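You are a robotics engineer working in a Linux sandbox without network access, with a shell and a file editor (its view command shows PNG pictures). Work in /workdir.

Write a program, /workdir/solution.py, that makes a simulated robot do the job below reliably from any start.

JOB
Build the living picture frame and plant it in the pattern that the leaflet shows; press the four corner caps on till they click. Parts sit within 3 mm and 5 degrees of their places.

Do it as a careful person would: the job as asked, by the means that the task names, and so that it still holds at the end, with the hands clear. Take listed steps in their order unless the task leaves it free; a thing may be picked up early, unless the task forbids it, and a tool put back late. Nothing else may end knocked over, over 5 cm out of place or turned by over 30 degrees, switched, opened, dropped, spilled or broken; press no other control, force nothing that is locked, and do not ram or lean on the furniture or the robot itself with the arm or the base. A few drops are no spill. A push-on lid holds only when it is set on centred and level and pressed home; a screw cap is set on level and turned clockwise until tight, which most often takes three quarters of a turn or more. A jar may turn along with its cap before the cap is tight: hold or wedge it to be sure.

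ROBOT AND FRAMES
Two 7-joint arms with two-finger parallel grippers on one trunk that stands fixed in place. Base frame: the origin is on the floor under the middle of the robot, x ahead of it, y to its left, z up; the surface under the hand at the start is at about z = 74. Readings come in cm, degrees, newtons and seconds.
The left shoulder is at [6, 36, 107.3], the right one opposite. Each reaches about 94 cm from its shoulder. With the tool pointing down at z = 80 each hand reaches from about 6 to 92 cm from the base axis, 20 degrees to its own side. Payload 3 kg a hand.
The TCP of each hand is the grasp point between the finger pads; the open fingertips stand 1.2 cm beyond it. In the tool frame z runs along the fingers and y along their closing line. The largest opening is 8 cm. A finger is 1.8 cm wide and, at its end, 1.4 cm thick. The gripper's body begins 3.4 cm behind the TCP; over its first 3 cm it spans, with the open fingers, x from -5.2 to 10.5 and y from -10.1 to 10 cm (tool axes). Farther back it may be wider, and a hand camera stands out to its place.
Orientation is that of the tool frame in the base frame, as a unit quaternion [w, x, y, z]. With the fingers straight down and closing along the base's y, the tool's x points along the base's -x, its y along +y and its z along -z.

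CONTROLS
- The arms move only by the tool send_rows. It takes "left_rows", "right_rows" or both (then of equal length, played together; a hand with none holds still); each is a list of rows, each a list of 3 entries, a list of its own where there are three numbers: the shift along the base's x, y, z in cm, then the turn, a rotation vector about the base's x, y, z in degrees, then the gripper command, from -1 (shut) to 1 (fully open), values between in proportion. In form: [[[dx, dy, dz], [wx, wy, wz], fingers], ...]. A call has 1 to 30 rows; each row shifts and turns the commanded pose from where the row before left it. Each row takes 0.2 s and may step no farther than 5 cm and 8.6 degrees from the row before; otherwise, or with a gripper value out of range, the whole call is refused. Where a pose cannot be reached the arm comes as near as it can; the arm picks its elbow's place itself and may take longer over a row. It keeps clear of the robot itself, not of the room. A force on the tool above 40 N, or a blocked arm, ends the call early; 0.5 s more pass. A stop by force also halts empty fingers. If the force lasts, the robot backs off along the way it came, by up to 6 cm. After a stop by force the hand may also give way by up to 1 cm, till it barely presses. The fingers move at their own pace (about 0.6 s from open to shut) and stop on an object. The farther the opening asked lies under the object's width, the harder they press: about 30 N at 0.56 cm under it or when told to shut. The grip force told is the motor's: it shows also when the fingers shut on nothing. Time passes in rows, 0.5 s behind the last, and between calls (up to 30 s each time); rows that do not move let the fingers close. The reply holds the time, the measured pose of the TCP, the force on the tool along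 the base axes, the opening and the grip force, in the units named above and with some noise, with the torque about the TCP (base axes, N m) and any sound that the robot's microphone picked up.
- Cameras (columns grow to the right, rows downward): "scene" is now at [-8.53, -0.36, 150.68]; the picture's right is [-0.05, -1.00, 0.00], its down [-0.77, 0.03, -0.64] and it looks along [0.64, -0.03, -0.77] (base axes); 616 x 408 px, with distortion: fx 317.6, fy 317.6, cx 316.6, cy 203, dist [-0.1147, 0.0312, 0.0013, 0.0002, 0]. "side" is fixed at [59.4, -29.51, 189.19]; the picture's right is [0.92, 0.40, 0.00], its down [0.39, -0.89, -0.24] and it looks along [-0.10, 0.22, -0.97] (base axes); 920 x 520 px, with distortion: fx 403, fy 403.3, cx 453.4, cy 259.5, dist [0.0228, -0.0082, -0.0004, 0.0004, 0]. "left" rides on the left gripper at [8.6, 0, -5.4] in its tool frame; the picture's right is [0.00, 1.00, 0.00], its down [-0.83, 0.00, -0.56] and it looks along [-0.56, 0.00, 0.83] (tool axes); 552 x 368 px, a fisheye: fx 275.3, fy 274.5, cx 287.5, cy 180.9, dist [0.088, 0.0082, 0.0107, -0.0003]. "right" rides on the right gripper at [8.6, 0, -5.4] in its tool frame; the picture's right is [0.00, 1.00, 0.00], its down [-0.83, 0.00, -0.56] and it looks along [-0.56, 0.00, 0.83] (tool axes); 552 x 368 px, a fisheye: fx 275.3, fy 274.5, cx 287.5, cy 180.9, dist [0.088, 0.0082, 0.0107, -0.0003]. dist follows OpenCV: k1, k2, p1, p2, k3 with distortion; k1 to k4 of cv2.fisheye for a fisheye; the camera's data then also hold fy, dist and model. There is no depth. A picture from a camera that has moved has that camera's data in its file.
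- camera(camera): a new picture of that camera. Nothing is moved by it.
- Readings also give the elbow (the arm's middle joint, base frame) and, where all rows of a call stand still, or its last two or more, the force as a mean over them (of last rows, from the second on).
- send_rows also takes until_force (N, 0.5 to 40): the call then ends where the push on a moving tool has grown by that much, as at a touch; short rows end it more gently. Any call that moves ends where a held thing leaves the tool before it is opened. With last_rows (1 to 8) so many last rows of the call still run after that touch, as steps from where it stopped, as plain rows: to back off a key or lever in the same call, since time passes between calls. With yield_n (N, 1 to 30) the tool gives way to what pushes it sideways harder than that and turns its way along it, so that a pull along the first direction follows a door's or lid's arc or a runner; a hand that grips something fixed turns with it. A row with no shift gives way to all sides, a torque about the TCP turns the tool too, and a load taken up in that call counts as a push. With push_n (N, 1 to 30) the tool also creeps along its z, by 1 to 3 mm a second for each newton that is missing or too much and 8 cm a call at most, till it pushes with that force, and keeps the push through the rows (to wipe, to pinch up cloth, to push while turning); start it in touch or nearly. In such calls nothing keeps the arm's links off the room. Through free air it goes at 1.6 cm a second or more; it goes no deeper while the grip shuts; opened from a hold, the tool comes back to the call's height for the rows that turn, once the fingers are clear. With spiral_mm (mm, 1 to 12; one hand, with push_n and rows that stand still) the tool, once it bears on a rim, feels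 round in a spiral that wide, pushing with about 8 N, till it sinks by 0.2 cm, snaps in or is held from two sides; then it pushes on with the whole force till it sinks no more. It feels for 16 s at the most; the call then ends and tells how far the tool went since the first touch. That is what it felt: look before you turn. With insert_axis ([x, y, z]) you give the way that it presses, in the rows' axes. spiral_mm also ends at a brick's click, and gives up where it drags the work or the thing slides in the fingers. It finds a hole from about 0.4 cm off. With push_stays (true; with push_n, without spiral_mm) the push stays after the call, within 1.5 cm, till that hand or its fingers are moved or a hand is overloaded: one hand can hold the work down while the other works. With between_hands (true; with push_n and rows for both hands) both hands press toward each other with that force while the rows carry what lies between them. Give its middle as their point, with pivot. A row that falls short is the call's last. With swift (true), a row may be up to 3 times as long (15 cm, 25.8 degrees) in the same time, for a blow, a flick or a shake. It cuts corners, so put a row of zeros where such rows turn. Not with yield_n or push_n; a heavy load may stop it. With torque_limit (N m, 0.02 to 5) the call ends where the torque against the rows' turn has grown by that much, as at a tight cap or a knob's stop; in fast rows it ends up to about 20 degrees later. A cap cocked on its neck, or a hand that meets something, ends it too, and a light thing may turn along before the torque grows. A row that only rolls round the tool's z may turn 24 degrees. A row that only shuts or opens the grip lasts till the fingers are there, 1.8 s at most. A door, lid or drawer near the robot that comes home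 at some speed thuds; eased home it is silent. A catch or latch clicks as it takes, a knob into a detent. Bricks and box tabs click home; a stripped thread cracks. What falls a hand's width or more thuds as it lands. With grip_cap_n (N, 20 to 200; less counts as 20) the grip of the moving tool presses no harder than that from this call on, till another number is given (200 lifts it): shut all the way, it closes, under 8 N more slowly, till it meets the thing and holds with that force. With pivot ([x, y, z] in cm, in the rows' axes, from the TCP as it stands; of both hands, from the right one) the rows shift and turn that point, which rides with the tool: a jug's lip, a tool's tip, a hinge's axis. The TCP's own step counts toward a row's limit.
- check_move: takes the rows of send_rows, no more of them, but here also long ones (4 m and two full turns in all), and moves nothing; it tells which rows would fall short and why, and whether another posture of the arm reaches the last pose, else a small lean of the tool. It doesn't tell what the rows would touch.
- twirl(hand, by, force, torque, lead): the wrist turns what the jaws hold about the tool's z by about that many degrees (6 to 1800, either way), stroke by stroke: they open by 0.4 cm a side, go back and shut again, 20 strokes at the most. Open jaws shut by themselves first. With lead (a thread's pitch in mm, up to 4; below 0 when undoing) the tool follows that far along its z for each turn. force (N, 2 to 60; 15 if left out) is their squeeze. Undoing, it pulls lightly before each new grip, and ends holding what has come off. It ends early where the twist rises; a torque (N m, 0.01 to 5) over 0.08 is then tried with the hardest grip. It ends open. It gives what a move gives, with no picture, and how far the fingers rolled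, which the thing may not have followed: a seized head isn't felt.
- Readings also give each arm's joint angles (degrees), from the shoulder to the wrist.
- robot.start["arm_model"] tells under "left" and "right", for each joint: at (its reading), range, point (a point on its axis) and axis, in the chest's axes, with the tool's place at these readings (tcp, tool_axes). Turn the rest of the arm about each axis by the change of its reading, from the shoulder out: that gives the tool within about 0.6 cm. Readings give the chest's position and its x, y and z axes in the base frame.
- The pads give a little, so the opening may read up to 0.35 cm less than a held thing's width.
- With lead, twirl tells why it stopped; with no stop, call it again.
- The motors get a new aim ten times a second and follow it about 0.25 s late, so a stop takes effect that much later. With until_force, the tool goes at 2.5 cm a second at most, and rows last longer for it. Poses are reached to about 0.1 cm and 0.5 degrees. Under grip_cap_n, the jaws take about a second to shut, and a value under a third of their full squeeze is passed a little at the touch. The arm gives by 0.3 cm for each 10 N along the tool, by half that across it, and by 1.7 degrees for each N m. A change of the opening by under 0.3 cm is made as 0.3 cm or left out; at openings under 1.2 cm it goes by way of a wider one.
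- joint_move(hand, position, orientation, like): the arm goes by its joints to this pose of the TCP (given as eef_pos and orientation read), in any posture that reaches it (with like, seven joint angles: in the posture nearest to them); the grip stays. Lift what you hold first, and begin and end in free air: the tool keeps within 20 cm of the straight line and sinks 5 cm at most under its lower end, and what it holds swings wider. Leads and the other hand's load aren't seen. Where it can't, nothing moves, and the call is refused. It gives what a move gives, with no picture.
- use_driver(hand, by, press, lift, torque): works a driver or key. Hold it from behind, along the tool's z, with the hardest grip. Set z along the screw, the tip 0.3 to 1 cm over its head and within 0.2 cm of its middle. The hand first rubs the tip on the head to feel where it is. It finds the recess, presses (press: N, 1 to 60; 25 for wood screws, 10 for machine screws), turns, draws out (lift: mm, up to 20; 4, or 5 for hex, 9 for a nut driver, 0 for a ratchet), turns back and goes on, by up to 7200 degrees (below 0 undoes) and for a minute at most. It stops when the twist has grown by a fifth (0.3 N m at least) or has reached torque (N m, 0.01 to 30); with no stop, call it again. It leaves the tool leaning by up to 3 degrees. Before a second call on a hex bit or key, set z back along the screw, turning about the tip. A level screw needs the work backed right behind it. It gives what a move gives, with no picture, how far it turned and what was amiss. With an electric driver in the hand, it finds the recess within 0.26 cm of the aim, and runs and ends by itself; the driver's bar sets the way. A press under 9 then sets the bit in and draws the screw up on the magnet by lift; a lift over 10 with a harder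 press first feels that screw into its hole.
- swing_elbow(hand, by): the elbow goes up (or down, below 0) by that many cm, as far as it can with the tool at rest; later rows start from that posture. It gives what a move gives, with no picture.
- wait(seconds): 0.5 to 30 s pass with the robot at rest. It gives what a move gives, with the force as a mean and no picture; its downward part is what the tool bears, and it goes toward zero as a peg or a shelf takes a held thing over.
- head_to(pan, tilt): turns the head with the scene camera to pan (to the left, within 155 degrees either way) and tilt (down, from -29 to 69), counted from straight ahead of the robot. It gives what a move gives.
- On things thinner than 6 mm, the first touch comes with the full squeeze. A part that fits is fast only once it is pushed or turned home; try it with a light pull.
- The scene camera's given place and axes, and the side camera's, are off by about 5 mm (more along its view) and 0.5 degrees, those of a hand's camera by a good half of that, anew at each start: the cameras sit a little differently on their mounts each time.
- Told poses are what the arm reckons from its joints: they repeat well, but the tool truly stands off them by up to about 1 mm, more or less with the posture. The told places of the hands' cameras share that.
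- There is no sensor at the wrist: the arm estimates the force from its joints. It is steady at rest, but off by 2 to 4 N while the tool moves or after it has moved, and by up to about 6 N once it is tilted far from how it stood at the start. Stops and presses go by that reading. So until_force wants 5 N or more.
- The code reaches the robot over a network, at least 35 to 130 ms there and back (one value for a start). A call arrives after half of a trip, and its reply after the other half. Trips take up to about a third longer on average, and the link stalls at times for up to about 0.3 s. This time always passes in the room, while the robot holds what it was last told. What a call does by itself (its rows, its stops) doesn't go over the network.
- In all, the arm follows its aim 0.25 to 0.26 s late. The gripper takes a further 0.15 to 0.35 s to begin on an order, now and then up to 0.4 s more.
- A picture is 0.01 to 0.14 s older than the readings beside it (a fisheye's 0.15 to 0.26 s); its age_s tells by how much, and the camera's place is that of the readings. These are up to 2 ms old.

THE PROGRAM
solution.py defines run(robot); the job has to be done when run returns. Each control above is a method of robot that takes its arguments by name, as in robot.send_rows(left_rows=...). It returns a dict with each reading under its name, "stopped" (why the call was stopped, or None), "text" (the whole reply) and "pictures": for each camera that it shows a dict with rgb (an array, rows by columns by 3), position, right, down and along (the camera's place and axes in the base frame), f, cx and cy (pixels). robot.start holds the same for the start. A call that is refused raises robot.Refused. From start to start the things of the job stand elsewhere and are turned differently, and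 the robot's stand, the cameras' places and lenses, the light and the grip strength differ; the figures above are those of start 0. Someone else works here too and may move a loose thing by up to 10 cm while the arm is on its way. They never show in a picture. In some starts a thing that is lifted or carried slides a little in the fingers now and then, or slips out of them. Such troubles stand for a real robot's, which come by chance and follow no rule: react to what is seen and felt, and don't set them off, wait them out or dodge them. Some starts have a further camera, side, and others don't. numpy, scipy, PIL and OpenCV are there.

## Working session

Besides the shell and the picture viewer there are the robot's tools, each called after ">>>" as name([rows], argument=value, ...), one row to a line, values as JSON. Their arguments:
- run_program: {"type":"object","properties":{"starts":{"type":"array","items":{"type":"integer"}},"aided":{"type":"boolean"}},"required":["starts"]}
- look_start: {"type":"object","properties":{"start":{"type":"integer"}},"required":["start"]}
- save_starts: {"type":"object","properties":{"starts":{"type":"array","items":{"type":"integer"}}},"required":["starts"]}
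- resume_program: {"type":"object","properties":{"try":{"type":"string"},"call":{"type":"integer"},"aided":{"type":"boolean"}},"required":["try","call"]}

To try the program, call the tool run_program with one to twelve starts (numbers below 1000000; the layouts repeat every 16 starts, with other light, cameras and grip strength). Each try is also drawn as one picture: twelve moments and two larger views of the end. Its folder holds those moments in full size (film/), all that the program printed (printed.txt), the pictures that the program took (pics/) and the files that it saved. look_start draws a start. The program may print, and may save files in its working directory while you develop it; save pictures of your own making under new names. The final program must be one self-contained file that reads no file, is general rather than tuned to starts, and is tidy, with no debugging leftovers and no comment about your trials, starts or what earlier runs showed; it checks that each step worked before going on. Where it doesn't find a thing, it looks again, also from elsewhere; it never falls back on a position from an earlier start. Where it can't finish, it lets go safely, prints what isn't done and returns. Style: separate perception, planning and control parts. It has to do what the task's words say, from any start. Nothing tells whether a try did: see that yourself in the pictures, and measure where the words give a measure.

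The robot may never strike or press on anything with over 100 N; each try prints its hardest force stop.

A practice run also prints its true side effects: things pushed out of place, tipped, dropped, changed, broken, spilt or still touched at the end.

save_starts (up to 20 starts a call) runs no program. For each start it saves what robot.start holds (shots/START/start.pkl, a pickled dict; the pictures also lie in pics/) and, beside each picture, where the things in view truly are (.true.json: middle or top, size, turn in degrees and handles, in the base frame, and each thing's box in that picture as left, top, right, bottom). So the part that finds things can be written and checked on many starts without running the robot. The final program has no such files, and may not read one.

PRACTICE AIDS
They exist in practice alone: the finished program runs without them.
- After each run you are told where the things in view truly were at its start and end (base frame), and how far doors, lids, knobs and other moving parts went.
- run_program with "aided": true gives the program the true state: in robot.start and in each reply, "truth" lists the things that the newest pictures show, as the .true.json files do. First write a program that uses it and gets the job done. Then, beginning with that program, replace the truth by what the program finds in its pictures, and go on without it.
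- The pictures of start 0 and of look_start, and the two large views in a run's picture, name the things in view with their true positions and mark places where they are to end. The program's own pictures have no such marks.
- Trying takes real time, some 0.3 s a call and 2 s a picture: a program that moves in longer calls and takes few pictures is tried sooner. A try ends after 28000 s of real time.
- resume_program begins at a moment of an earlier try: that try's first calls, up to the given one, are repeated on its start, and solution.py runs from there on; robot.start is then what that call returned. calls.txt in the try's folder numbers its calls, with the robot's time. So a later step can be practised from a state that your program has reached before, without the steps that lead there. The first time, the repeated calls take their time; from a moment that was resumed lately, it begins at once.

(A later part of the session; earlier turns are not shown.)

```bash
cd /workdir; cat src/10_geometry.py src/20_kit.py src/30_views.py
```

```text
"""Builds the living picture frame and plants it in the pattern of the leaflet.

The file has five parts: geometry, the kit's models, perception, planning and
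control; the job itself comes last. Lengths are in cm, angles in degrees, and a
pose is a 4 x 4 matrix in the robot's base frame unless it says otherwise.
"""
import itertools
from collections import Counter
from dataclasses import dataclass, field
from functools import cache, cached_property

import cv2
import numpy as np
from scipy.optimize import linear_sum_assignment
from scipy.spatial.transform import Rotation

# ======================================================================
# Geometry
# ======================================================================

X, Y, Z = np.eye(3)


def unit(vectors):
    return vectors / np.maximum(np.linalg.norm(vectors, axis=-1, keepdims=True), 1e-9)


def make_pose(axes=np.eye(3), place=(0.0, 0.0, 0.0)):
    pose = np.zeros(np.shape(axes)[:-2] + (4, 4))
    pose[..., :3, :3], pose[..., :3, 3], pose[..., 3, 3] = axes, place, 1.0
    return pose


def shift(*place):
    return make_pose(place=np.ravel(place))


def turn(axis, degrees):
    vectors = unit(np.asarray(axis, float)) * np.asarray(degrees, float)[..., None]
    return make_pose(Rotation.from_rotvec(vectors, degrees=True).as_matrix())


def small_motion(steps):
    """The pose for three shifts followed by a rotation vector."""
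    steps = np.asarray(steps, float)
    return make_pose(Rotation.from_rotvec(steps[..., 3:], degrees=True).as_matrix(), steps[..., :3])


def rotation_vector(pose):
    return Rotation.from_matrix(pose[..., :3, :3]).as_rotvec(degrees=True)


def inverse(pose):
    return np.linalg.inv(pose)


def carry(pose, points):
    """The points as the pose, or each of several poses, places them."""
    if pose.ndim == 2:
        return points @ pose[:3, :3].T + pose[:3, 3]
    return points @ pose[:, :3, :3].transpose(0, 2, 1) + pose[:, None, :3, 3]


def angle_between(a, b):
    return np.degrees(np.arccos(np.clip(np.sum(unit(a) * unit(b), axis=-1), -1.0, 1.0)))


def swing(source, target):
    """The least turn that takes one direction into another."""
    axis = np.cross(source, target)
    return turn(axis if np.linalg.norm(axis) > 1e-6 else X, angle_between(source, target))


def turned_in_place(pose, rotation):
    return make_pose(rotation[..., :3, :3] @ pose[..., :3, :3], pose[..., :3, 3])


def distance(a, b):
    return float(np.linalg.norm(a[:3, 3] - b[:3, 3]))


def small_size(motion):
    """One measure for a small motion, in which 10 degrees count as much as 1 cm."""
    return float(np.linalg.norm(motion[:3, 3]) + np.linalg.norm(rotation_vector(motion)) / 10)


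class Boxes:
    """A set of oriented boxes, the stand-in for anything solid."""

    def __init__(self, poses=(), halves=()):
        self.poses = np.reshape(np.asarray(poses, float), (-1, 4, 4))
        self.halves = np.reshape(np.asarray(halves, float), (-1, 3))

    @classmethod
    def spanning(cls, *spans):
        """Boxes along the axes, each given as (x0, x1, y0, y1, z0, z1)."""
        spans = np.reshape(spans, (-1, 3, 2))
        return cls([shift(span.mean(1)) for span in spans], np.abs(np.diff(spans)) / 2)

    @classmethod
    def union(cls, sets):
        return sum(sets, cls())

    def __add__(self, other):
        return Boxes(np.concatenate([self.poses, other.poses]), np.concatenate([self.halves, other.halves]))

    def moved(self, pose):
        return Boxes(pose @ self.poses, self.halves)

    def grown(self, margin):
        return Boxes(self.poses, np.maximum(self.halves + margin, 0.01))

    def near(self, point, radius):
        keep = np.linalg.norm(np.maximum(np.abs(self.local(point[None])[:, 0]) - self.halves, 0), axis=1) < radius
        return Boxes(self.poses[keep], self.halves[keep])

    def local(self, points):
        """The points in every box's own frame: boxes x points x 3."""
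        return (points[None] - self.poses[:, None, :3, 3]) @ self.poses[:, :3, :3]

    def corners(self):
        signs = np.array(list(itertools.product((-1, 1), repeat=3)))
        return carry(self.poses, signs * self.halves[:, None])

    def pieces(self, length):
        """The same solid, cut into boxes that are no longer than this."""
        poses, halves = [], []
        for pose, half in zip(self.poses, self.halves):
            counts = np.ceil(2 * half / length).astype(int)
            for index in np.ndindex(*counts):
                poses.append(pose @ shift((2 * np.array(index) + 1 - counts) * half / counts))
                halves.append(half / counts)
        return Boxes(poses, halves)

    def contain(self, points):
        inside = np.zeros(len(points), bool)
        for pose, half in zip(self.poses, self.halves):
            inside |= (np.abs((points - pose[:3, 3]) @ pose[:3, :3]) < half).all(1)
        return inside

    def hide(self, eye, points):
        """For each point, whether a box lies between it and the eye."""
        start = self.local(eye[None])
        ray = self.local(points) - start
        ray[np.abs(ray) < 1e-9] = 1e-9
        middle, spread = -start / ray, self.halves[:, None] / np.abs(ray)
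        enter, leave = (middle - spread).max(2), (middle + spread).min(2)
        return ((enter < leave) & (enter < 1) & (leave > 0)).any(0)

    def clearance(self, others, poses, enough=2.0):
        """The gap to the other boxes for each pose of these (below 0: they overlap)."""
        result = np.full(len(poses), enough)
        for own, half in zip(self.poses, self.halves):
            placed = poses @ own
            offsets = others.local(placed[:, :3, 3])
            apart = np.linalg.norm(np.maximum(np.abs(offsets) - others.halves[:, None], 0), axis=2)
            box, row = np.nonzero(apart < np.linalg.norm(half) + enough)
            axes = others.poses[box, :3, :3].transpose(0, 2, 1) @ placed[row, :3, :3]
            np.minimum.at(result, row, separation(others.halves[box], half, axes, offsets[box, row]))
        return result


def separation(half_a, half_b, axes, offset):
    """The widest gap along any separating axis; box b has these axes and this offset in box a's frame."""
    own = np.broadcast_to(np.eye(3), axes.shape)
    theirs = axes.transpose(0, 2, 1)
    crossed = np.cross(own[:, :, None], theirs[:, None]).reshape(-1, 9, 3)
    tests = unit(np.concatenate([own, theirs, crossed], axis=1))
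    gaps = np.abs(tests @ offset[:, :, None])[..., 0] - (np.abs(tests) @ half_a[:, :, None])[..., 0]
    gaps -= np.abs(tests @ axes) @ half_b
    return np.where(np.linalg.norm(tests, axis=2) > 0.5, gaps, -np.inf).max(1)
# ======================================================================
# The kit, the workplace and the hand
# ======================================================================

PIN_X, PIN_Y, PIN_HEIGHT = 6.4, 12.2, 4.95
BOARD_THICKNESS, GROOVE_DEPTH, FRAME_HEIGHT, CELL_PITCH = 1.2, 0.4, 4.0, 5.8
MAT_THICKNESS = 0.9
LEAFLET_SIZE, LEAFLET_GAP, LEAFLET_LEAN = (42.0, 29.7), 15.3, 30.0


def outline_edges(rings, spacing):
    """Samples the edges of the solid that these closed rings span.

    Each row holds a point, the edge's direction and the normals of the two faces that meet there.
    """
    rings = np.asarray(rings, float)
    ahead = np.roll(rings, -1, axis=1)
    axis = unit(np.cross(rings[0], ahead[0]).sum(0))
    if axis @ (rings[-1] - rings[0]).mean(0) < 0:
        return outline_edges(rings[::-1], spacing)
    walls = unit(np.cross(ahead[:-1] - rings[:-1] + ahead[1:] - rings[1:], rings[1:] - rings[:-1]))
    lid = np.broadcast_to(axis, walls[:1].shape)
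    faces = np.concatenate([-lid, walls, lid])
    edges = [(rings, ahead, faces[:-1], faces[1:]), (rings[:-1], rings[1:], walls, np.roll(walls, 1, axis=1))]
    rows = []
    for group in edges:
        for start, end, first, second in zip(*(part.reshape(-1, 3) for part in group)):
            count = max(1, round(np.linalg.norm(end - start) / spacing))
            rows += [(start + (end - start) * (i + 0.5) / count, unit(end - start), first, second)
                     for i in range(count)]
    return np.array(rows)


def marking_edges(ring, normal, spacing):
    """Samples a closed line that lies in a face, such as the rim of a hole."""
    rows = []
    for start, end in zip(ring, np.roll(ring, -1, axis=0)):
        count = max(1, round(np.linalg.norm(end - start) / spacing))
        rows += [(start + (end - start) * (i + 0.5) / count, unit(end - start), normal, normal) for i in range(count)]
    return np.array(rows)


def circle(radius, x, y, z, count=16):
    angles = np.arange(count) * 2 * np.pi / count
    return np.stack([x + radius * np.cos(angles), y + radius * np.sin(angles), np.full(count, z)], axis=1)


def rectangle(half_x, half_y, z):
    return np.array([(-half_x, -half_y, z), (half_x, -half_y, z), (half_x, half_y, z), (-half_x, half_y, z)])


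def rounded_square(half, radius, z):
    angles = np.radians([quarter * 90 + step * 30 for quarter in range(4) for step in range(4)])
    centres = np.repeat([(1, 1), (-1, 1), (-1, -1), (1, -1)], 4, axis=0) * (half - radius)
    return np.c_[centres + radius * np.c_[np.cos(angles), np.sin(angles)], np.full(16, z)]


def slat_edges(half_profile, thickness, holes=()):
    """A slat along x, from the half of its side view at positive x, listed from the bottom up."""
    profile = list(half_profile) + [(-x, z) for x, z in reversed(half_profile)]
    rings = [[(x, y, z) for x, z in profile] for y in (-thickness / 2, thickness / 2)]
    rims = [marking_edges(circle(0.39, side * x, 0, z, 12), Z * facing, 1.0)
            for x, z, facing in holes for side in (-1, 1)]
    return np.concatenate([outline_edges(rings, 0.45), *rims])


@dataclass(eq=False)
class Kind:
    """A sort of part. Its frame has x along its length and z up, as it sits in the finished picture."""
    name: str
    materials: tuple
    count: int
    edges: np.ndarray
    body: Boxes
    bites: tuple          # how far the fingertips may reach down it, the best first
    entry: float          # how far over its seat it may first touch something
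    symmetry: int = 2
    rounding: float = 0.0
    crown: Boxes = field(default_factory=Boxes)

    @cached_property
    def solid(self):
        return self.body + self.crown

    @cached_property
    def half(self):
        return np.abs(self.edges[:, 0]).max((0,))

    @cached_property
    def core(self):
        """Boxes that lie inside the body and may hide its edges."""
        return self.body.grown(-0.13) if self.is_slat else Boxes()

    @property
    def is_slat(self):
        return self.symmetry == 2

    @cached_property
    def rests(self):
        """The ways in which the part may lie: upright, on its side and upside down."""
        return np.array([turn(X, angle) for angle in (0, 90, 180)])

    def depth(self, poses):
        """How far the part's lowest point lies under its middle."""
        return -(poses[..., 2, :3] @ self.edges[::2, 0].T).min(-1)

    @cached_property
    def twins(self):
        """The turns that leave the part looking the same."""
        return np.array([turn(Z, 360 * k / self.symmetry) for k in range(self.symmetry)])


def notch(middle):
    return [(middle + 0.65, 1.9), (middle + 0.45, 1.7), (middle + 0.45, 0.2),
            (middle - 0.45, 0.2), (middle - 0.45, 1.7), (middle - 0.65, 1.9)]


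LONG_SIDE = Kind(
    "long side", ("red",), 2,
    slat_edges([(13.2, -2), (13.2, 0), (11.2, 0), (11.2, 2)], 2.0, [(PIN_Y, 0, 1), (PIN_Y, -2, -1)]),
    Boxes.spanning((-13.2, 13.2, -1, 1, -2, 0), (-11.2, 11.2, -1, 1, -2, 2)), (2.3, 1.7, 0.95), 4.95, rounding=0.1)
SHORT_SIDE = Kind(
    "short side", ("red",), 2,
    slat_edges([(5.4, -2), (5.4, 0), (7.4, 0), (7.4, 2)], 2.0, [(PIN_X, 2, 1), (PIN_X, 0, -1)]),
    Boxes.spanning((-7.4, 7.4, -1, 1, 0, 2), (-5.4, 5.4, -1, 1, -2, 2)), (2.3, 1.7, 0.95), 2.95, rounding=0.1)
LONG_DIVIDER = Kind(
    "long divider", ("pale",), 1,
    slat_edges([(11.05, -1.9), (11.15, -1.8), (11.15, 1.65), (10.9, 1.9), *notch(CELL_PITCH), *notch(0)[:3]], 0.8),
    Boxes.spanning((-11.15, 11.15, -0.4, 0.4, -1.9, 0.2),
                   *[(side * a, side * b, -0.4, 0.4, -1.9, 1.9) for a, b in ((0.45, 5.35), (6.25, 11.15))
                     for side in (-1, 1)]), (2.2, 1.6, 0.65), 4.4)
SHORT_DIVIDER = Kind(
    "short divider", ("pale",), 3,
    slat_edges([(0.45, 0), (0.45, -1.5), (0.65, -1.7), (5.15, -1.7), (5.3, -1.55), (5.3, 1.45), (5.05, 1.7)], 0.8),
    Boxes.spanning((-5.3, 5.3, -0.4, 0.4, 0, 1.7),
                   *[(side * 0.45, side * 5.3, -0.4, 0.4, -1.7, 1.7) for side in (-1, 1)]), (2.0, 1.5, 0.65), 4.0)
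CAP = Kind(
    "cap", ("brass", "gold"), 4,
    outline_edges([circle(radius, 0, 0, z, 24) for radius, z in ((0.9, -0.7), (0.9, 0.5), (0.5, 0.7))], 0.25),
    Boxes([turn(Z, angle) for angle in (0, 60, 120)], [(0.85, 0.45, 0.7)] * 3), (1.1, 1.35, 0.85), 0.95, symmetry=24)
PLUG = Kind(
    "plug", ("soil",), 8,
    outline_edges([rounded_square(*ring) for ring in ((1.98, 0.5, -1.5), (2.28, 0.55, 1.25), (1.95, 0.5, 1.5))], 0.3),
    Boxes.spanning((-2.22, 2.22, -1.85, 1.85, -1.45, 1.5), (-1.85, 1.85, -2.22, 2.22, -1.45, 1.5)),
    (1.15, 2.2), 4.0, symmetry=4,
    crown=Boxes([shift(0, 0, 3.35) @ turn(Z, angle) for angle in (0, 60, 120)], [(1.7, 0.95, 1.1)] * 3)
    + Boxes.spanning((-0.5, 0.5, -0.5, 0.5, 1.5, 2.5)))
KINDS = (LONG_SIDE, SHORT_SIDE, CAP, LONG_DIVIDER, SHORT_DIVIDER, PLUG)

# The board's frame lies in the middle of its top, with x towards the leaflet and y to the left.
PINS = [(x * PIN_X, y * PIN_Y) for x in (1, -1) for y in (1, -1)]
CELLS = [(x * CELL_PITCH, y * CELL_PITCH) for x in (0.5, -0.5) for y in (1.5, 0.5, -0.5, -1.5)]
BOARD = Kind(
    "base board", ("pale",), 1,
    np.concatenate([outline_edges([rectangle(7.4, 13.2, z) for z in (-BOARD_THICKNESS, 0)], 0.5),
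                    marking_edges(rectangle(0.45, 11.2, 0), Z, 0.7)]),
    Boxes.spanning((-7.4, 7.4, -13.2, 13.2, -BOARD_THICKNESS, 0)), (), 0.0,
    crown=Boxes.spanning(*[(x - 0.3, x + 0.3, y - 0.3, y + 0.3, 0, PIN_HEIGHT) for x, y in PINS]))

# The hand in the tool's frame.
FINGERTIP = 1.2
CAMERA_MOUNT = make_pose(np.array([(0, 1, 0), (-0.8274, 0, -0.5616), (-0.5616, 0, 0.8274)]).T, (8.6, 0, -5.4))
POINTING_DOWN = turn(Y, 180)
PALM = Boxes.spanning((-2.3, 2.3, -10.2, 10.2, -7.0, -3.4), (-3.2, 3.2, -10.4, 10.4, -11.5, -6.5),
                      (-5.2, -2.0, -1.9, 1.9, -8.1, -4.2))
CAMERA_BODY = Boxes.spanning((7.3, 11.3, -1.7, 1.7, -8.4, -4.6), (3.0, 8.0, -1.0, 1.0, -10.0, -6.3))
WRIST = Boxes.spanning((-6.5, 6.5, -8.5, 8.5, -15.0, -10.5), (-5.5, 5.5, -5.5, 5.5, -29.0, -15.0))


def fingers(opening):
    inner = opening / 2
    one = Boxes.spanning((-0.9, 0.9, inner, inner + 1.45, -0.8, FINGERTIP),
                         (-1.05, 1.05, inner + 1.0, inner + 2.65, -3.5, -2.3))
    one += Boxes([shift(0, inner + 1.65, -1.45) @ turn(X, 35)], [(1.0, 0.36, 1.1)])
    return one + one.moved(turn(Z, 180))


def hand_boxes(opening):
    return fingers(opening) + PALM + CAMERA_BODY + WRIST
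# ======================================================================
# Perception: pictures
# ======================================================================


# A colour is the log of red over green, of blue over green, and of green, each less that of the mat.
# Per material: its mean, and its spread towards grey, round grey and in brightness.
GREY = np.array([0.23, 0.10])
MATERIALS = {
    "mat": ((0.0, 0.0, 0.0), (0.045, 0.035, 0.5)),
    "table": ((0.275, 0.04, 0.55), (0.04, 0.025, 0.45)),
    "grey": ((0.22, 0.10, -0.3), (0.04, 0.04, 1.0)),
    "red": ((0.66, -0.22, -0.5), (0.08, 0.045, 0.55)),
    "pale": ((0.465, -0.235, 0.15), (0.06, 0.035, 0.45)),
    "soil": ((0.43, -0.11, -0.85), (0.06, 0.045, 0.5)),
    "brass": ((0.40, -0.80, -0.6), (0.25, 0.09, 0.8)),
    "gold": ((0.36, -0.42, 0.05), (0.12, 0.04, 0.35)),
    "green": ((-0.01, -0.19, -0.2), (0.09, 0.04, 0.35)),
    "blue": ((0.15, 0.13, 0.0), (0.06, 0.035, 0.35)),
    "purple": ((0.43, 0.32, -0.35), (0.06, 0.04, 0.4)),
}
PLANTS = ("gold", "green", "blue", "purple")
BACKGROUND = ("mat", "table", "grey")


def colour_of(rgb):
    logs = np.log(rgb + 1.0)
    return np.stack([logs[..., 0] - logs[..., 1], logs[..., 2] - logs[..., 1], logs[..., 1]], axis=-1)


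def likelihood(colours, material):
    mean, spread = MATERIALS[material]
    a, b = unit(mean[:2] - GREY)
    sheen = 0.25 * np.linalg.norm(mean[:2] - GREY)  # the brighter a surface looks, the greyer
    axes = np.array([(a, -b, 0), (b, a, 0), (sheen, 0, 1)]) / spread
    squares = np.square((colours - np.float32(mean)) @ axes.astype(np.float32)).sum(-1)
    return (1 + squares / 8) ** -5.5 / np.float32(np.prod(spread))


class Eye:
    """What is known of one camera: how it really sits on its mount, and how it renders the mat's colour."""

    def __init__(self):
        self.correction = np.eye(4)
        self.mat_colour = np.zeros(3)


class View:
    """One picture. For a hand's camera it also keeps the tool's pose and the fingers' opening."""

    def __init__(self, picture, eye, tool_place=None, opening=8.0):
        self.rgb = np.asarray(picture["rgb"])
        self.eye = eye
        self.focal = np.array([picture["f"], picture.get("fy", picture["f"])], float)
        self.centre = np.array([picture["cx"], picture["cy"]], float)
        self.distortion = np.r_[picture.get("dist", ()), np.zeros(5)][:5]
        self.fisheye = picture.get("model") == "fisheye"
        axes = Rotation.from_matrix(np.array([picture[name] for name in ("right", "down", "along")]).T).as_matrix()
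        self.told = make_pose(axes, picture["position"])
        self.tool, self.cover = None, Boxes()
        if tool_place is not None:
            self.tool = make_pose((self.told @ inverse(CAMERA_MOUNT))[:3, :3], tool_place)
            self.told = self.tool @ CAMERA_MOUNT
            self.cover = (fingers(opening + 0.45).grown(0.15) + PALM.grown(0.3)).moved(self.tool)

    @property
    def pose(self):
        return self.told @ self.eye.correction

    def lens(self, points):
        """Pixels of points that are given in the camera's frame."""
        k = self.distortion
        if self.fisheye:
            radius = np.hypot(points[..., 0], points[..., 1]) + 1e-9
            angle = np.minimum(np.arctan2(radius, points[..., 2]), 1.6)
            square = angle * angle
            scale = angle * (1 + square * (k[0] + square * (k[1] + square * (k[2] + square * k[3])))) / radius
            return points[..., :2] * scale[..., None] * self.focal + self.centre
        x, y = np.moveaxis(points[..., :2] / np.maximum(points[..., 2:], 1e-3), -1, 0)
        square = np.minimum(x * x + y * y, 2.0)
        scale = 1 + square * (k[0] + square * (k[1] + square * k[4]))
        bent = (x * scale + 2 * k[2] * x * y + k[3] * (square + 2 * x * x),
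                y * scale + k[2] * (square + 2 * y * y) + 2 * k[3] * x * y)
        return np.stack(bent, axis=-1) * self.focal + self.centre

    def project(self, points):
        return self.lens(carry(inverse(self.pose), points))

    def frames(self, pixels, border=2):
        return ((pixels >= border) & (pixels <= np.array(self.rgb.shape[1::-1]) - 1 - border)).all(-1)

    def shows(self, points, blockers=Boxes()):
        return self.frames(self.project(points)) & ~(self.cover + blockers).hide(self.pose[:3, 3], points)

    def silhouette(self, boxes):
        """The pixels that these boxes cover."""
        mask = np.zeros(self.rgb.shape[:2], np.uint8)
        for corners in self.project(boxes.pieces(5.0).corners()):
            if self.frames(corners, -60).any():
                cv2.fillConvexPoly(mask, cv2.convexHull(np.round(corners).astype(np.int32)), 1)
        return mask > 0

    @cached_property
    def unobstructed(self):
        return ~self.silhouette(self.cover)

    def smooth(self, sigma):
        return cv2.GaussianBlur(self.rgb.astype(np.float32), (0, 0), sigma)

    @cached_property
    def sharp(self):
        return self.smooth(0.7)

    def colours(self):
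        return colour_of(self.smooth(0.9)) - self.eye.mat_colour.astype(np.float32)

    @cached_property
    def shares(self):
        colours = self.colours()
        odds = np.array([likelihood(colours, material) for material in MATERIALS])
        return dict(zip(MATERIALS, np.uint8(255 * odds / odds.sum(0))))

    def material(self, *names):
        """For each pixel, the chance that it shows one of these materials."""
        return sum(self.shares[name].astype(np.float32) for name in names) / 255

    @cached_property
    def grain(self):
        """How steep a change in brightness the picture's noise alone makes."""
        return float(np.median(np.linalg.norm(np.diff(self.sharp[::4], axis=1), axis=2)))


def sample(image, pixels):
    """The image's values at these pixels, of any shape."""
    flat = pixels.reshape(-1, 2).astype(np.float32)
    padded = np.zeros((-(-len(flat) // 1024) * 1024 or 1024, 2), np.float32)
    padded[:len(flat)] = np.clip(flat, -1e4, 1e4)
    values = cv2.remap(image, padded.reshape(-1, 1024, 2), None, cv2.INTER_LINEAR, borderMode=cv2.BORDER_REPLICATE)
    return values.reshape(len(padded), -1)[:len(flat)].reshape(pixels.shape[:-1] + image.shape[2:])


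def plane_grid(pose, half_x, half_y, step):
    """Points of the pose's x-y plane; rows run along x and columns along y."""
    x, y = np.meshgrid(np.arange(-half_x, half_x + 1e-6, step), np.arange(-half_y, half_y + 1e-6, step), indexing="ij")
    return carry(pose, np.stack([x, y, np.zeros_like(x)], axis=-1))
```

```bash
cd /workdir; cat src/35_fit.py src/40_bench.py
```

```text
# ======================================================================
# Perception: fitting a model to the edges in pictures
# ======================================================================

EDGE_NOISE = 1.5                                             # pixels
POSTURE_NOISE = np.array([0.03, 0.03, 0.03, 0.06, 0.06, 0.06])   # of a camera's told pose
MOUNT_NOISE = np.array([0.3, 0.3, 0.7, 0.35, 0.35, 0.35])
SEARCH_STEP = 0.5                                            # pixels


class Trace:
    """The edges of a model that one view should show, and where that view has them."""

    def __init__(self, kind, pose, view, blockers):
        points, directions, first, second = kind.edges.transpose(1, 0, 2)
        eye = carry(inverse(pose), view.pose[:3, 3])
        rays = unit(points - eye)
        facing = np.stack([-(first * rays).sum(1), -(second * rays).sum(1)])
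        outline = (facing.max(0) > 0) & (facing.min(0) <= 0)
        bend = (first * second).sum(1)
        marking = (bend > 0.999) & (facing.min(0) > 0.25)
        crease = (bend < 0.75) & (facing.min(0) > 0.18)
        across = unit(np.cross(directions, rays))
        across *= np.where((across * (first + second)).sum(1) < 0, -1, 1)[:, None]
        points = points + kind.rounding * (np.where(outline[:, None], across, unit(first + second))
                                           - (first + second) / (1 + bend)[:, None]) * ~marking[:, None]
        keep = np.flatnonzero(outline | marking | crease)
        own = (kind.core + kind.crown.grown(0.15)).moved(pose)
        keep = keep[view.shows(carry(pose, points[keep]), blockers + own)]
        self.kind, self.view, self.points = kind, view, points[keep]
        self.outline = outline[keep]
        grazing = (bend < 0.5) & (facing.max(0) < 0.18)
        self.trust = np.select([outline & grazing, crease], [0.25, 0.5], 1.0)[keep]
        self.pixels = view.project(carry(pose, self.points))
        along = unit(view.project(carry(pose, self.points + 0.01 * directions[keep])) - self.pixels)
        outward = view.project(carry(pose, self.points + 0.01 * across[keep])) - self.pixels
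        self.normals = along[:, ::-1] * (1, -1)
        self.normals *= np.where((self.normals * outward).sum(1) < 0, -1, 1)[:, None]
        self.offsets = self.weights = np.zeros(len(keep))

    def profiles(self, image, offsets):
        along = self.normals[:, ::-1] * (1, -1)
        lines = self.pixels[:, None] + offsets[:, None] * self.normals[:, None]
        return sum(sample(image, lines + side * along[:, None]) for side in (-1.0, 0.0, 1.0)) / 3

    def take_peaks(self, strength, offsets, reach):
        """Keeps the strongest peak of each line, nearer ones preferred."""
        inner = strength[:, 1:-1]
        peaks = (inner >= strength[:, :-2]) & (inner > strength[:, 2:])
        merit = peaks * inner * np.exp(-0.5 * (offsets[1:-1] / (0.7 * reach)) ** 2)
        rows, best = np.arange(len(merit)), merit.argmax(1) + 1
        left, top, right = (strength[rows, best + side] for side in (-1, 0, 1))
        between = np.clip(0.5 * (left - right) / np.minimum(left - 2 * top + right, -1e-9), -1, 1)
        self.offsets = offsets[best] + between * (offsets[1] - offsets[0])
        return np.where(merit.max(1) > 0, top, 0.0)

    def find_edges(self, reach):
        """Looks along each normal for a step in colour."""
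        offsets = np.arange(-reach - 1.5, reach + 1.6, SEARCH_STEP)
        colours = self.profiles(self.view.sharp, offsets)
        steps = colours[:, 2:] - colours[:, :-2]
        grey = steps.mean(2, keepdims=True)
        strength = np.linalg.norm(grey + 2.0 * (steps - grey), axis=2)
        top = self.take_peaks(strength, offsets[1:-1], reach)
        floor = 1.5 * self.view.grain + 0.8
        self.weights = np.clip(top / floor - 1, 0, 1) * self.trust

    def find_borders(self, reach):
        """Looks along each outline's normal for the place where the part's material ends."""
        offsets = np.arange(-reach - 4.0, reach + 4.1, 1.0)
        share = self.profiles(self.view.material(*self.kind.materials), offsets)
        kernel = np.array([[1, 1, 1, 0, -1, -1, -1]], np.float32) / 3
        strength = cv2.filter2D(share, -1, kernel)[:, 3:-3] if len(share) else share[:, 3:-3]
        self.weights = np.clip(2 * self.take_peaks(strength, offsets[3:-3], reach) - 0.4, 0, 1) * self.outline

    def linearise(self, pose, pivot, camera):
        """Misfits in pixels, and how they change with small motions about the pivot and of the camera."""
        points = carry(inverse(camera) @ pose, self.points)
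        pixels = self.view.lens(points + np.array([np.zeros(3), X, Y, Z])[:, None] * 1e-3)
        slope = ((pixels[1:] - pixels[0]) * self.normals).sum(2).T / 1e-3
        misfit = ((pixels[0] - self.pixels) * self.normals).sum(1) - self.offsets
        own = slope @ camera[:3, :3].T @ pivot[:3, :3]
        arms = carry(inverse(pivot) @ pose, self.points)
        return misfit, np.c_[own, np.radians(np.cross(arms, own))], -np.c_[slope, np.radians(np.cross(points, slope))]

    def votes(self):
        """For each point of the outline: whether an edge lies there, and the material's share in- and outside."""
        self.find_edges(2.5)
        edge = self.weights / self.trust * np.exp(-0.5 * (self.offsets / 1.2) ** 2)
        return np.c_[edge, self.profiles(self.view.material(*self.kind.materials), np.array([-3.0, 3.0]))][self.outline]


def fit_pose(kind, guess, views, spread, borders=(), edges=(3.0, 1.5), blockers=Boxes(), pivot=None, calibrate=False):
    """Refines a pose, first on the material's borders and then on edges, within the reaches given in pixels.

    The spread tells how far the guess may be off along and about the pivot's axes, which are the base
    frame's unless told otherwise. With calibrate, the mount of the views' camera is corrected as well.
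    """
    pivot = shift(guess[:3, 3]) if pivot is None else pivot
    eye, pose, offset = views[0].eye, guess, inverse(pivot) @ guess
    noise = np.r_[spread, MOUNT_NOISE if calibrate else np.full(6, 1e-4), np.tile(POSTURE_NOISE, len(views))]
    state = np.zeros(len(noise))
    if calibrate:
        state[6:12] = np.r_[eye.correction[:3, 3], rotation_vector(eye.correction)]
    for finder, reach in [(Trace.find_borders, r) for r in borders] + [(Trace.find_edges, r) for r in edges]:
        traces = [Trace(kind, pose, view, blockers) for view in views]
        for trace in traces:
            finder(trace, reach)
        for tolerance in (reach, 0.6 * reach, 0.4 * reach):
            normal, pull = np.diag(noise ** -2.0), -state / noise ** 2
            for index, trace in enumerate(traces):
                own = np.arange(6) + 12 + 6 * index
                misfit, by_model, by_camera = trace.linearise(pose, pivot, trace.view.pose @ small_motion(state[own]))
                weights = trace.weights / (1 + (misfit / tolerance) ** 2) ** 2 / EDGE_NOISE ** 2
                rows, columns = np.c_[by_model, by_camera, by_camera], np.r_[:12, own]
                normal[np.ix_(columns, columns)] += rows.T @ (rows * weights[:, None])
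                pull[columns] -= rows.T @ (weights * misfit)
            step = np.linalg.solve(normal, pull)
            state += step
            pivot = pivot @ small_motion(step[:6])
            pose = pivot @ offset
            if calibrate:
                eye.correction = small_motion(state[6:12])
    return pose


def support(kind, pose, views, blockers=Boxes(), expected=False):
    """How well the pictures bear a pose out, from 0 to 1. Little outline in view counts as little support.

    For a part that is expected there, edges count for more than colours, which glare and its neighbours blur.
    """
    edge, inside, outside = np.concatenate([Trace(kind, pose, view, blockers).votes() for view in views]).T
    votes = edge * (0.7 + 0.3 * inside) if expected else (edge * np.maximum(inside, 0.3) + inside * (1 - outside)) / 2
    return float(votes.sum() / max(len(votes), 15))
# ======================================================================
# Perception: the workplace
# ======================================================================

SURFACE_HEIGHT = 74.0


def spot_board(view):
    """Rough poses of the base board, the best first: a patch of pale wood in a ring of green mat."""
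    step, level = 0.5, SURFACE_HEIGHT + MAT_THICKNESS + BOARD_THICKNESS
    grid = plane_grid(shift(62, 0, level), 45, 55, step)
    pixels = view.project(grid)
    redness = sample(view.colours(), pixels)[..., 0]
    redness = np.clip(redness - np.percentile(redness[view.frames(pixels)], 4), 0, 0.42)
    found = []
    for yaw in range(-40, 41, 5):
        x, y, _ = np.abs(np.moveaxis(plane_grid(turn(Z, -yaw), 20, 20, step), -1, 0))
        inside, ring = (x < 7) & (y < 13), (x < 11) & (y < 16.5) & ((x > 8.5) | (y > 14))
        score = cv2.filter2D(redness, -1, (inside / inside.sum() - ring / ring.sum()).astype(np.float32))
        found.append((score.max(), shift(grid.reshape(-1, 3)[score.argmax()]) @ turn(Z, yaw)))
    score, pose = max(found, key=lambda entry: entry[0])
    return pose if score > 0.17 else None


def learn_mat_colour(board, views):
    """Takes the greenest third of what lies round the board for the mat's colour in this camera."""
    points = plane_grid(board @ shift(0, 0, -BOARD_THICKNESS), 14, 20, 0.7).reshape(-1, 3)
    colours = np.concatenate([sample(colour_of(view.smooth(2.0)), view.project(points[view.shows(points)]))
                              for view in views])
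    green = colours[colours[:, 0] < np.percentile(colours[:, 0], 15) + 0.08]
    views[0].eye.mat_colour = np.median(green, axis=0)


def calibrate_on_board(guess, views, level_known=False):
    """The board's pose as this hand's camera sees it, or None; corrects the camera's mount on the way."""
    learn_mat_colour(guess, views)
    eye, results = views[0].eye, []
    for rise in (0.0,) if level_known else (0.0, -1.0, 1.0):
        eye.correction = np.eye(4)
        pose = fit_pose(BOARD, shift(0, 0, rise) @ guess, views, (2, 2, 0.01, 0.03, 0.03, 5),
                        borders=(30, 18, 10, 6), edges=(), calibrate=True)
        pose = fit_pose(BOARD, pose, views, (1, 1, 0.01 if level_known else 1, 0.03, 0.03, 2),
                        (5, 4), (3, 2, 1.5, 1.5), calibrate=True)
        results.append((support(BOARD, pose, views), pose, eye.correction))
    score, pose, eye.correction = max(results, key=lambda entry: entry[0])
    return pose if score > 0.65 else None


def ground_picture(views, grid, *materials):
    """For each point of a grid, the mean chance over the views that it shows these materials."""
    total, count = np.zeros(grid.shape[:2]), np.zeros(grid.shape[:2])
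    for view in views:
        pixels = view.project(grid)
        seen = view.frames(pixels) * sample(view.unobstructed.astype(np.float32), pixels)
        total += seen * sample(view.material(*materials), pixels)
        count += seen
    return total / np.maximum(count, 1)


def measure_mat(board, views):
    """The mat's extent in the board's frame, as x0, x1, y0, y1."""
    step, half_x, half_y = 0.25, 45, 65
    grid = plane_grid(board @ shift(0, 0, -BOARD_THICKNESS), half_x, half_y, step)
    green = cv2.morphologyEx(np.uint8(ground_picture(views, grid, "mat", "green") > 0.4), cv2.MORPH_OPEN, np.ones((7, 7)))
    x, y = (np.flatnonzero(green.sum(axis) * step > 6) * step for axis in (1, 0))
    return np.r_[x[[0, -1]] - half_x, y[[0, -1]] - half_y] + np.tile((-step / 2, step / 2), 2)


def read_pattern(leaflet, view):
    """The plants of the leaflet's picture from above, far row first and each row from the left, or None."""
    step = 0.06
    grid = plane_grid(leaflet, LEAFLET_SIZE[1] / 2 + 2, LEAFLET_SIZE[0] / 2 + 2, step)[::-1, ::-1]
    pixels = view.project(grid)
    seen = view.frames(pixels) & (sample(view.unobstructed.astype(np.float32), pixels) > 0.5)
    wood = np.uint8(seen & (sample(view.material("red"), pixels) > 0.4))
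    outlines, _ = cv2.findContours(cv2.morphologyEx(wood, cv2.MORPH_CLOSE, np.ones((13, 13))),
                                   cv2.RETR_EXTERNAL, cv2.CHAIN_APPROX_SIMPLE)
    for outline in sorted(outlines, key=cv2.contourArea, reverse=True):
        left, top, width, height = cv2.boundingRect(outline)
        square_on = cv2.contourArea(cv2.convexHull(outline)) > 0.88 * width * height
        if not (square_on and width * step > 7 and 1.55 < width / height < 2.05):
            continue
        colours = sample(view.colours(), pixels)
        scale = np.array([height / 14.8, width / 26.4])
        plants = []
        for x, y in CELLS:
            row, column = np.array([top + height / 2, left + width / 2]) - scale * (x, y)
            patch = colours[int(row - scale[0]):int(row + scale[0]), int(column - scale[1]):int(column + scale[1])]
            plants.append(np.median(patch[patch[..., 2] >= np.percentile(patch[..., 2], 60)], axis=0))
        names = name_plants(plants, PLANTS * 2)
        return names if all(names) else None
    return None


def name_plants(colours, names):
    """Shares the names out among these colours of leaves, by their hue; one that suits none gets no name."""
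    hues = np.array([MATERIALS[name][0][:2] for name in names]) - GREY
    misfit = angle_between((np.array(colours)[:, :2] - GREY)[:, None], hues[None])
    return [names[column] if misfit[row, column] < 55 else "" for row, column in zip(*linear_sum_assignment(misfit))]


class Bench:
    """What stays in place: the base board, the mat and table under it, the leaflet and the surroundings."""

    def __init__(self, board):
        self.board = board
        self.mat = (-25.0, 35.0, -45.0, 45.0)
        self.stands = Boxes()

    @property
    def leaflet(self):
        foot = self.board @ shift(LEAFLET_GAP, 0, -BOARD_THICKNESS)
        return foot @ turn(Y, LEAFLET_LEAN - 90) @ shift(LEAFLET_SIZE[1] / 2, 0, 0)

    @property
    def screen(self):
        return Boxes([self.leaflet @ shift(0, 0, -0.3)], [(LEAFLET_SIZE[1] / 2, LEAFLET_SIZE[0] / 2, 0.3)])

    @property
    def tall(self):
        """The leaflet, and the wall beyond the table's right edge."""
        return self.screen + Boxes.spanning((-60, 60, -75, -61.5, -10, 90)).moved(self.board)

    @property
    def solids(self):
        mat, table = -BOARD_THICKNESS, -BOARD_THICKNESS - MAT_THICKNESS
        trays = (-5, 60, self.mat[3] + 8, self.mat[3] + 50, table, table + 5)
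        flat = Boxes.spanning((*self.mat, table - 3, mat), (-40, 60, -90, 90, table - 10, table), trays)
        return (flat + BOARD.solid).moved(self.board) + self.stands + self.tall

    @property
    def clutter(self):
        """The layer over the table in which a part may be, wherever it has been moved to."""
        return Boxes.spanning((-40, 60, -90, 90, -10, 5.6)).moved(self.board)

    def add_stand(self, divider):
        """Notes the four little blocks that an upright divider stands between."""
        x = 0.7 * divider.kind.half[0]
        blocks = Boxes.spanning(*[(end - 0.9, end + 0.9, -1.1, 1.1, 0, 0.9) for end in (-x, x)])
        self.stands += blocks.moved(divider.pose @ shift(0, 0, -divider.kind.half[2]))

    def ground(self, points):
        """The height of the board, the mat or the table under each point."""
        x, y, _ = np.moveaxis(carry(inverse(self.board), points), -1, 0)
        on_mat = (x > self.mat[0]) & (x < self.mat[1]) & (y > self.mat[2]) & (y < self.mat[3])
        on_board = (np.abs(x) < BOARD.half[0]) & (np.abs(y) < BOARD.half[1])
        return self.board[2, 3] - BOARD_THICKNESS * ~on_board - MAT_THICKNESS * ~on_mat
```

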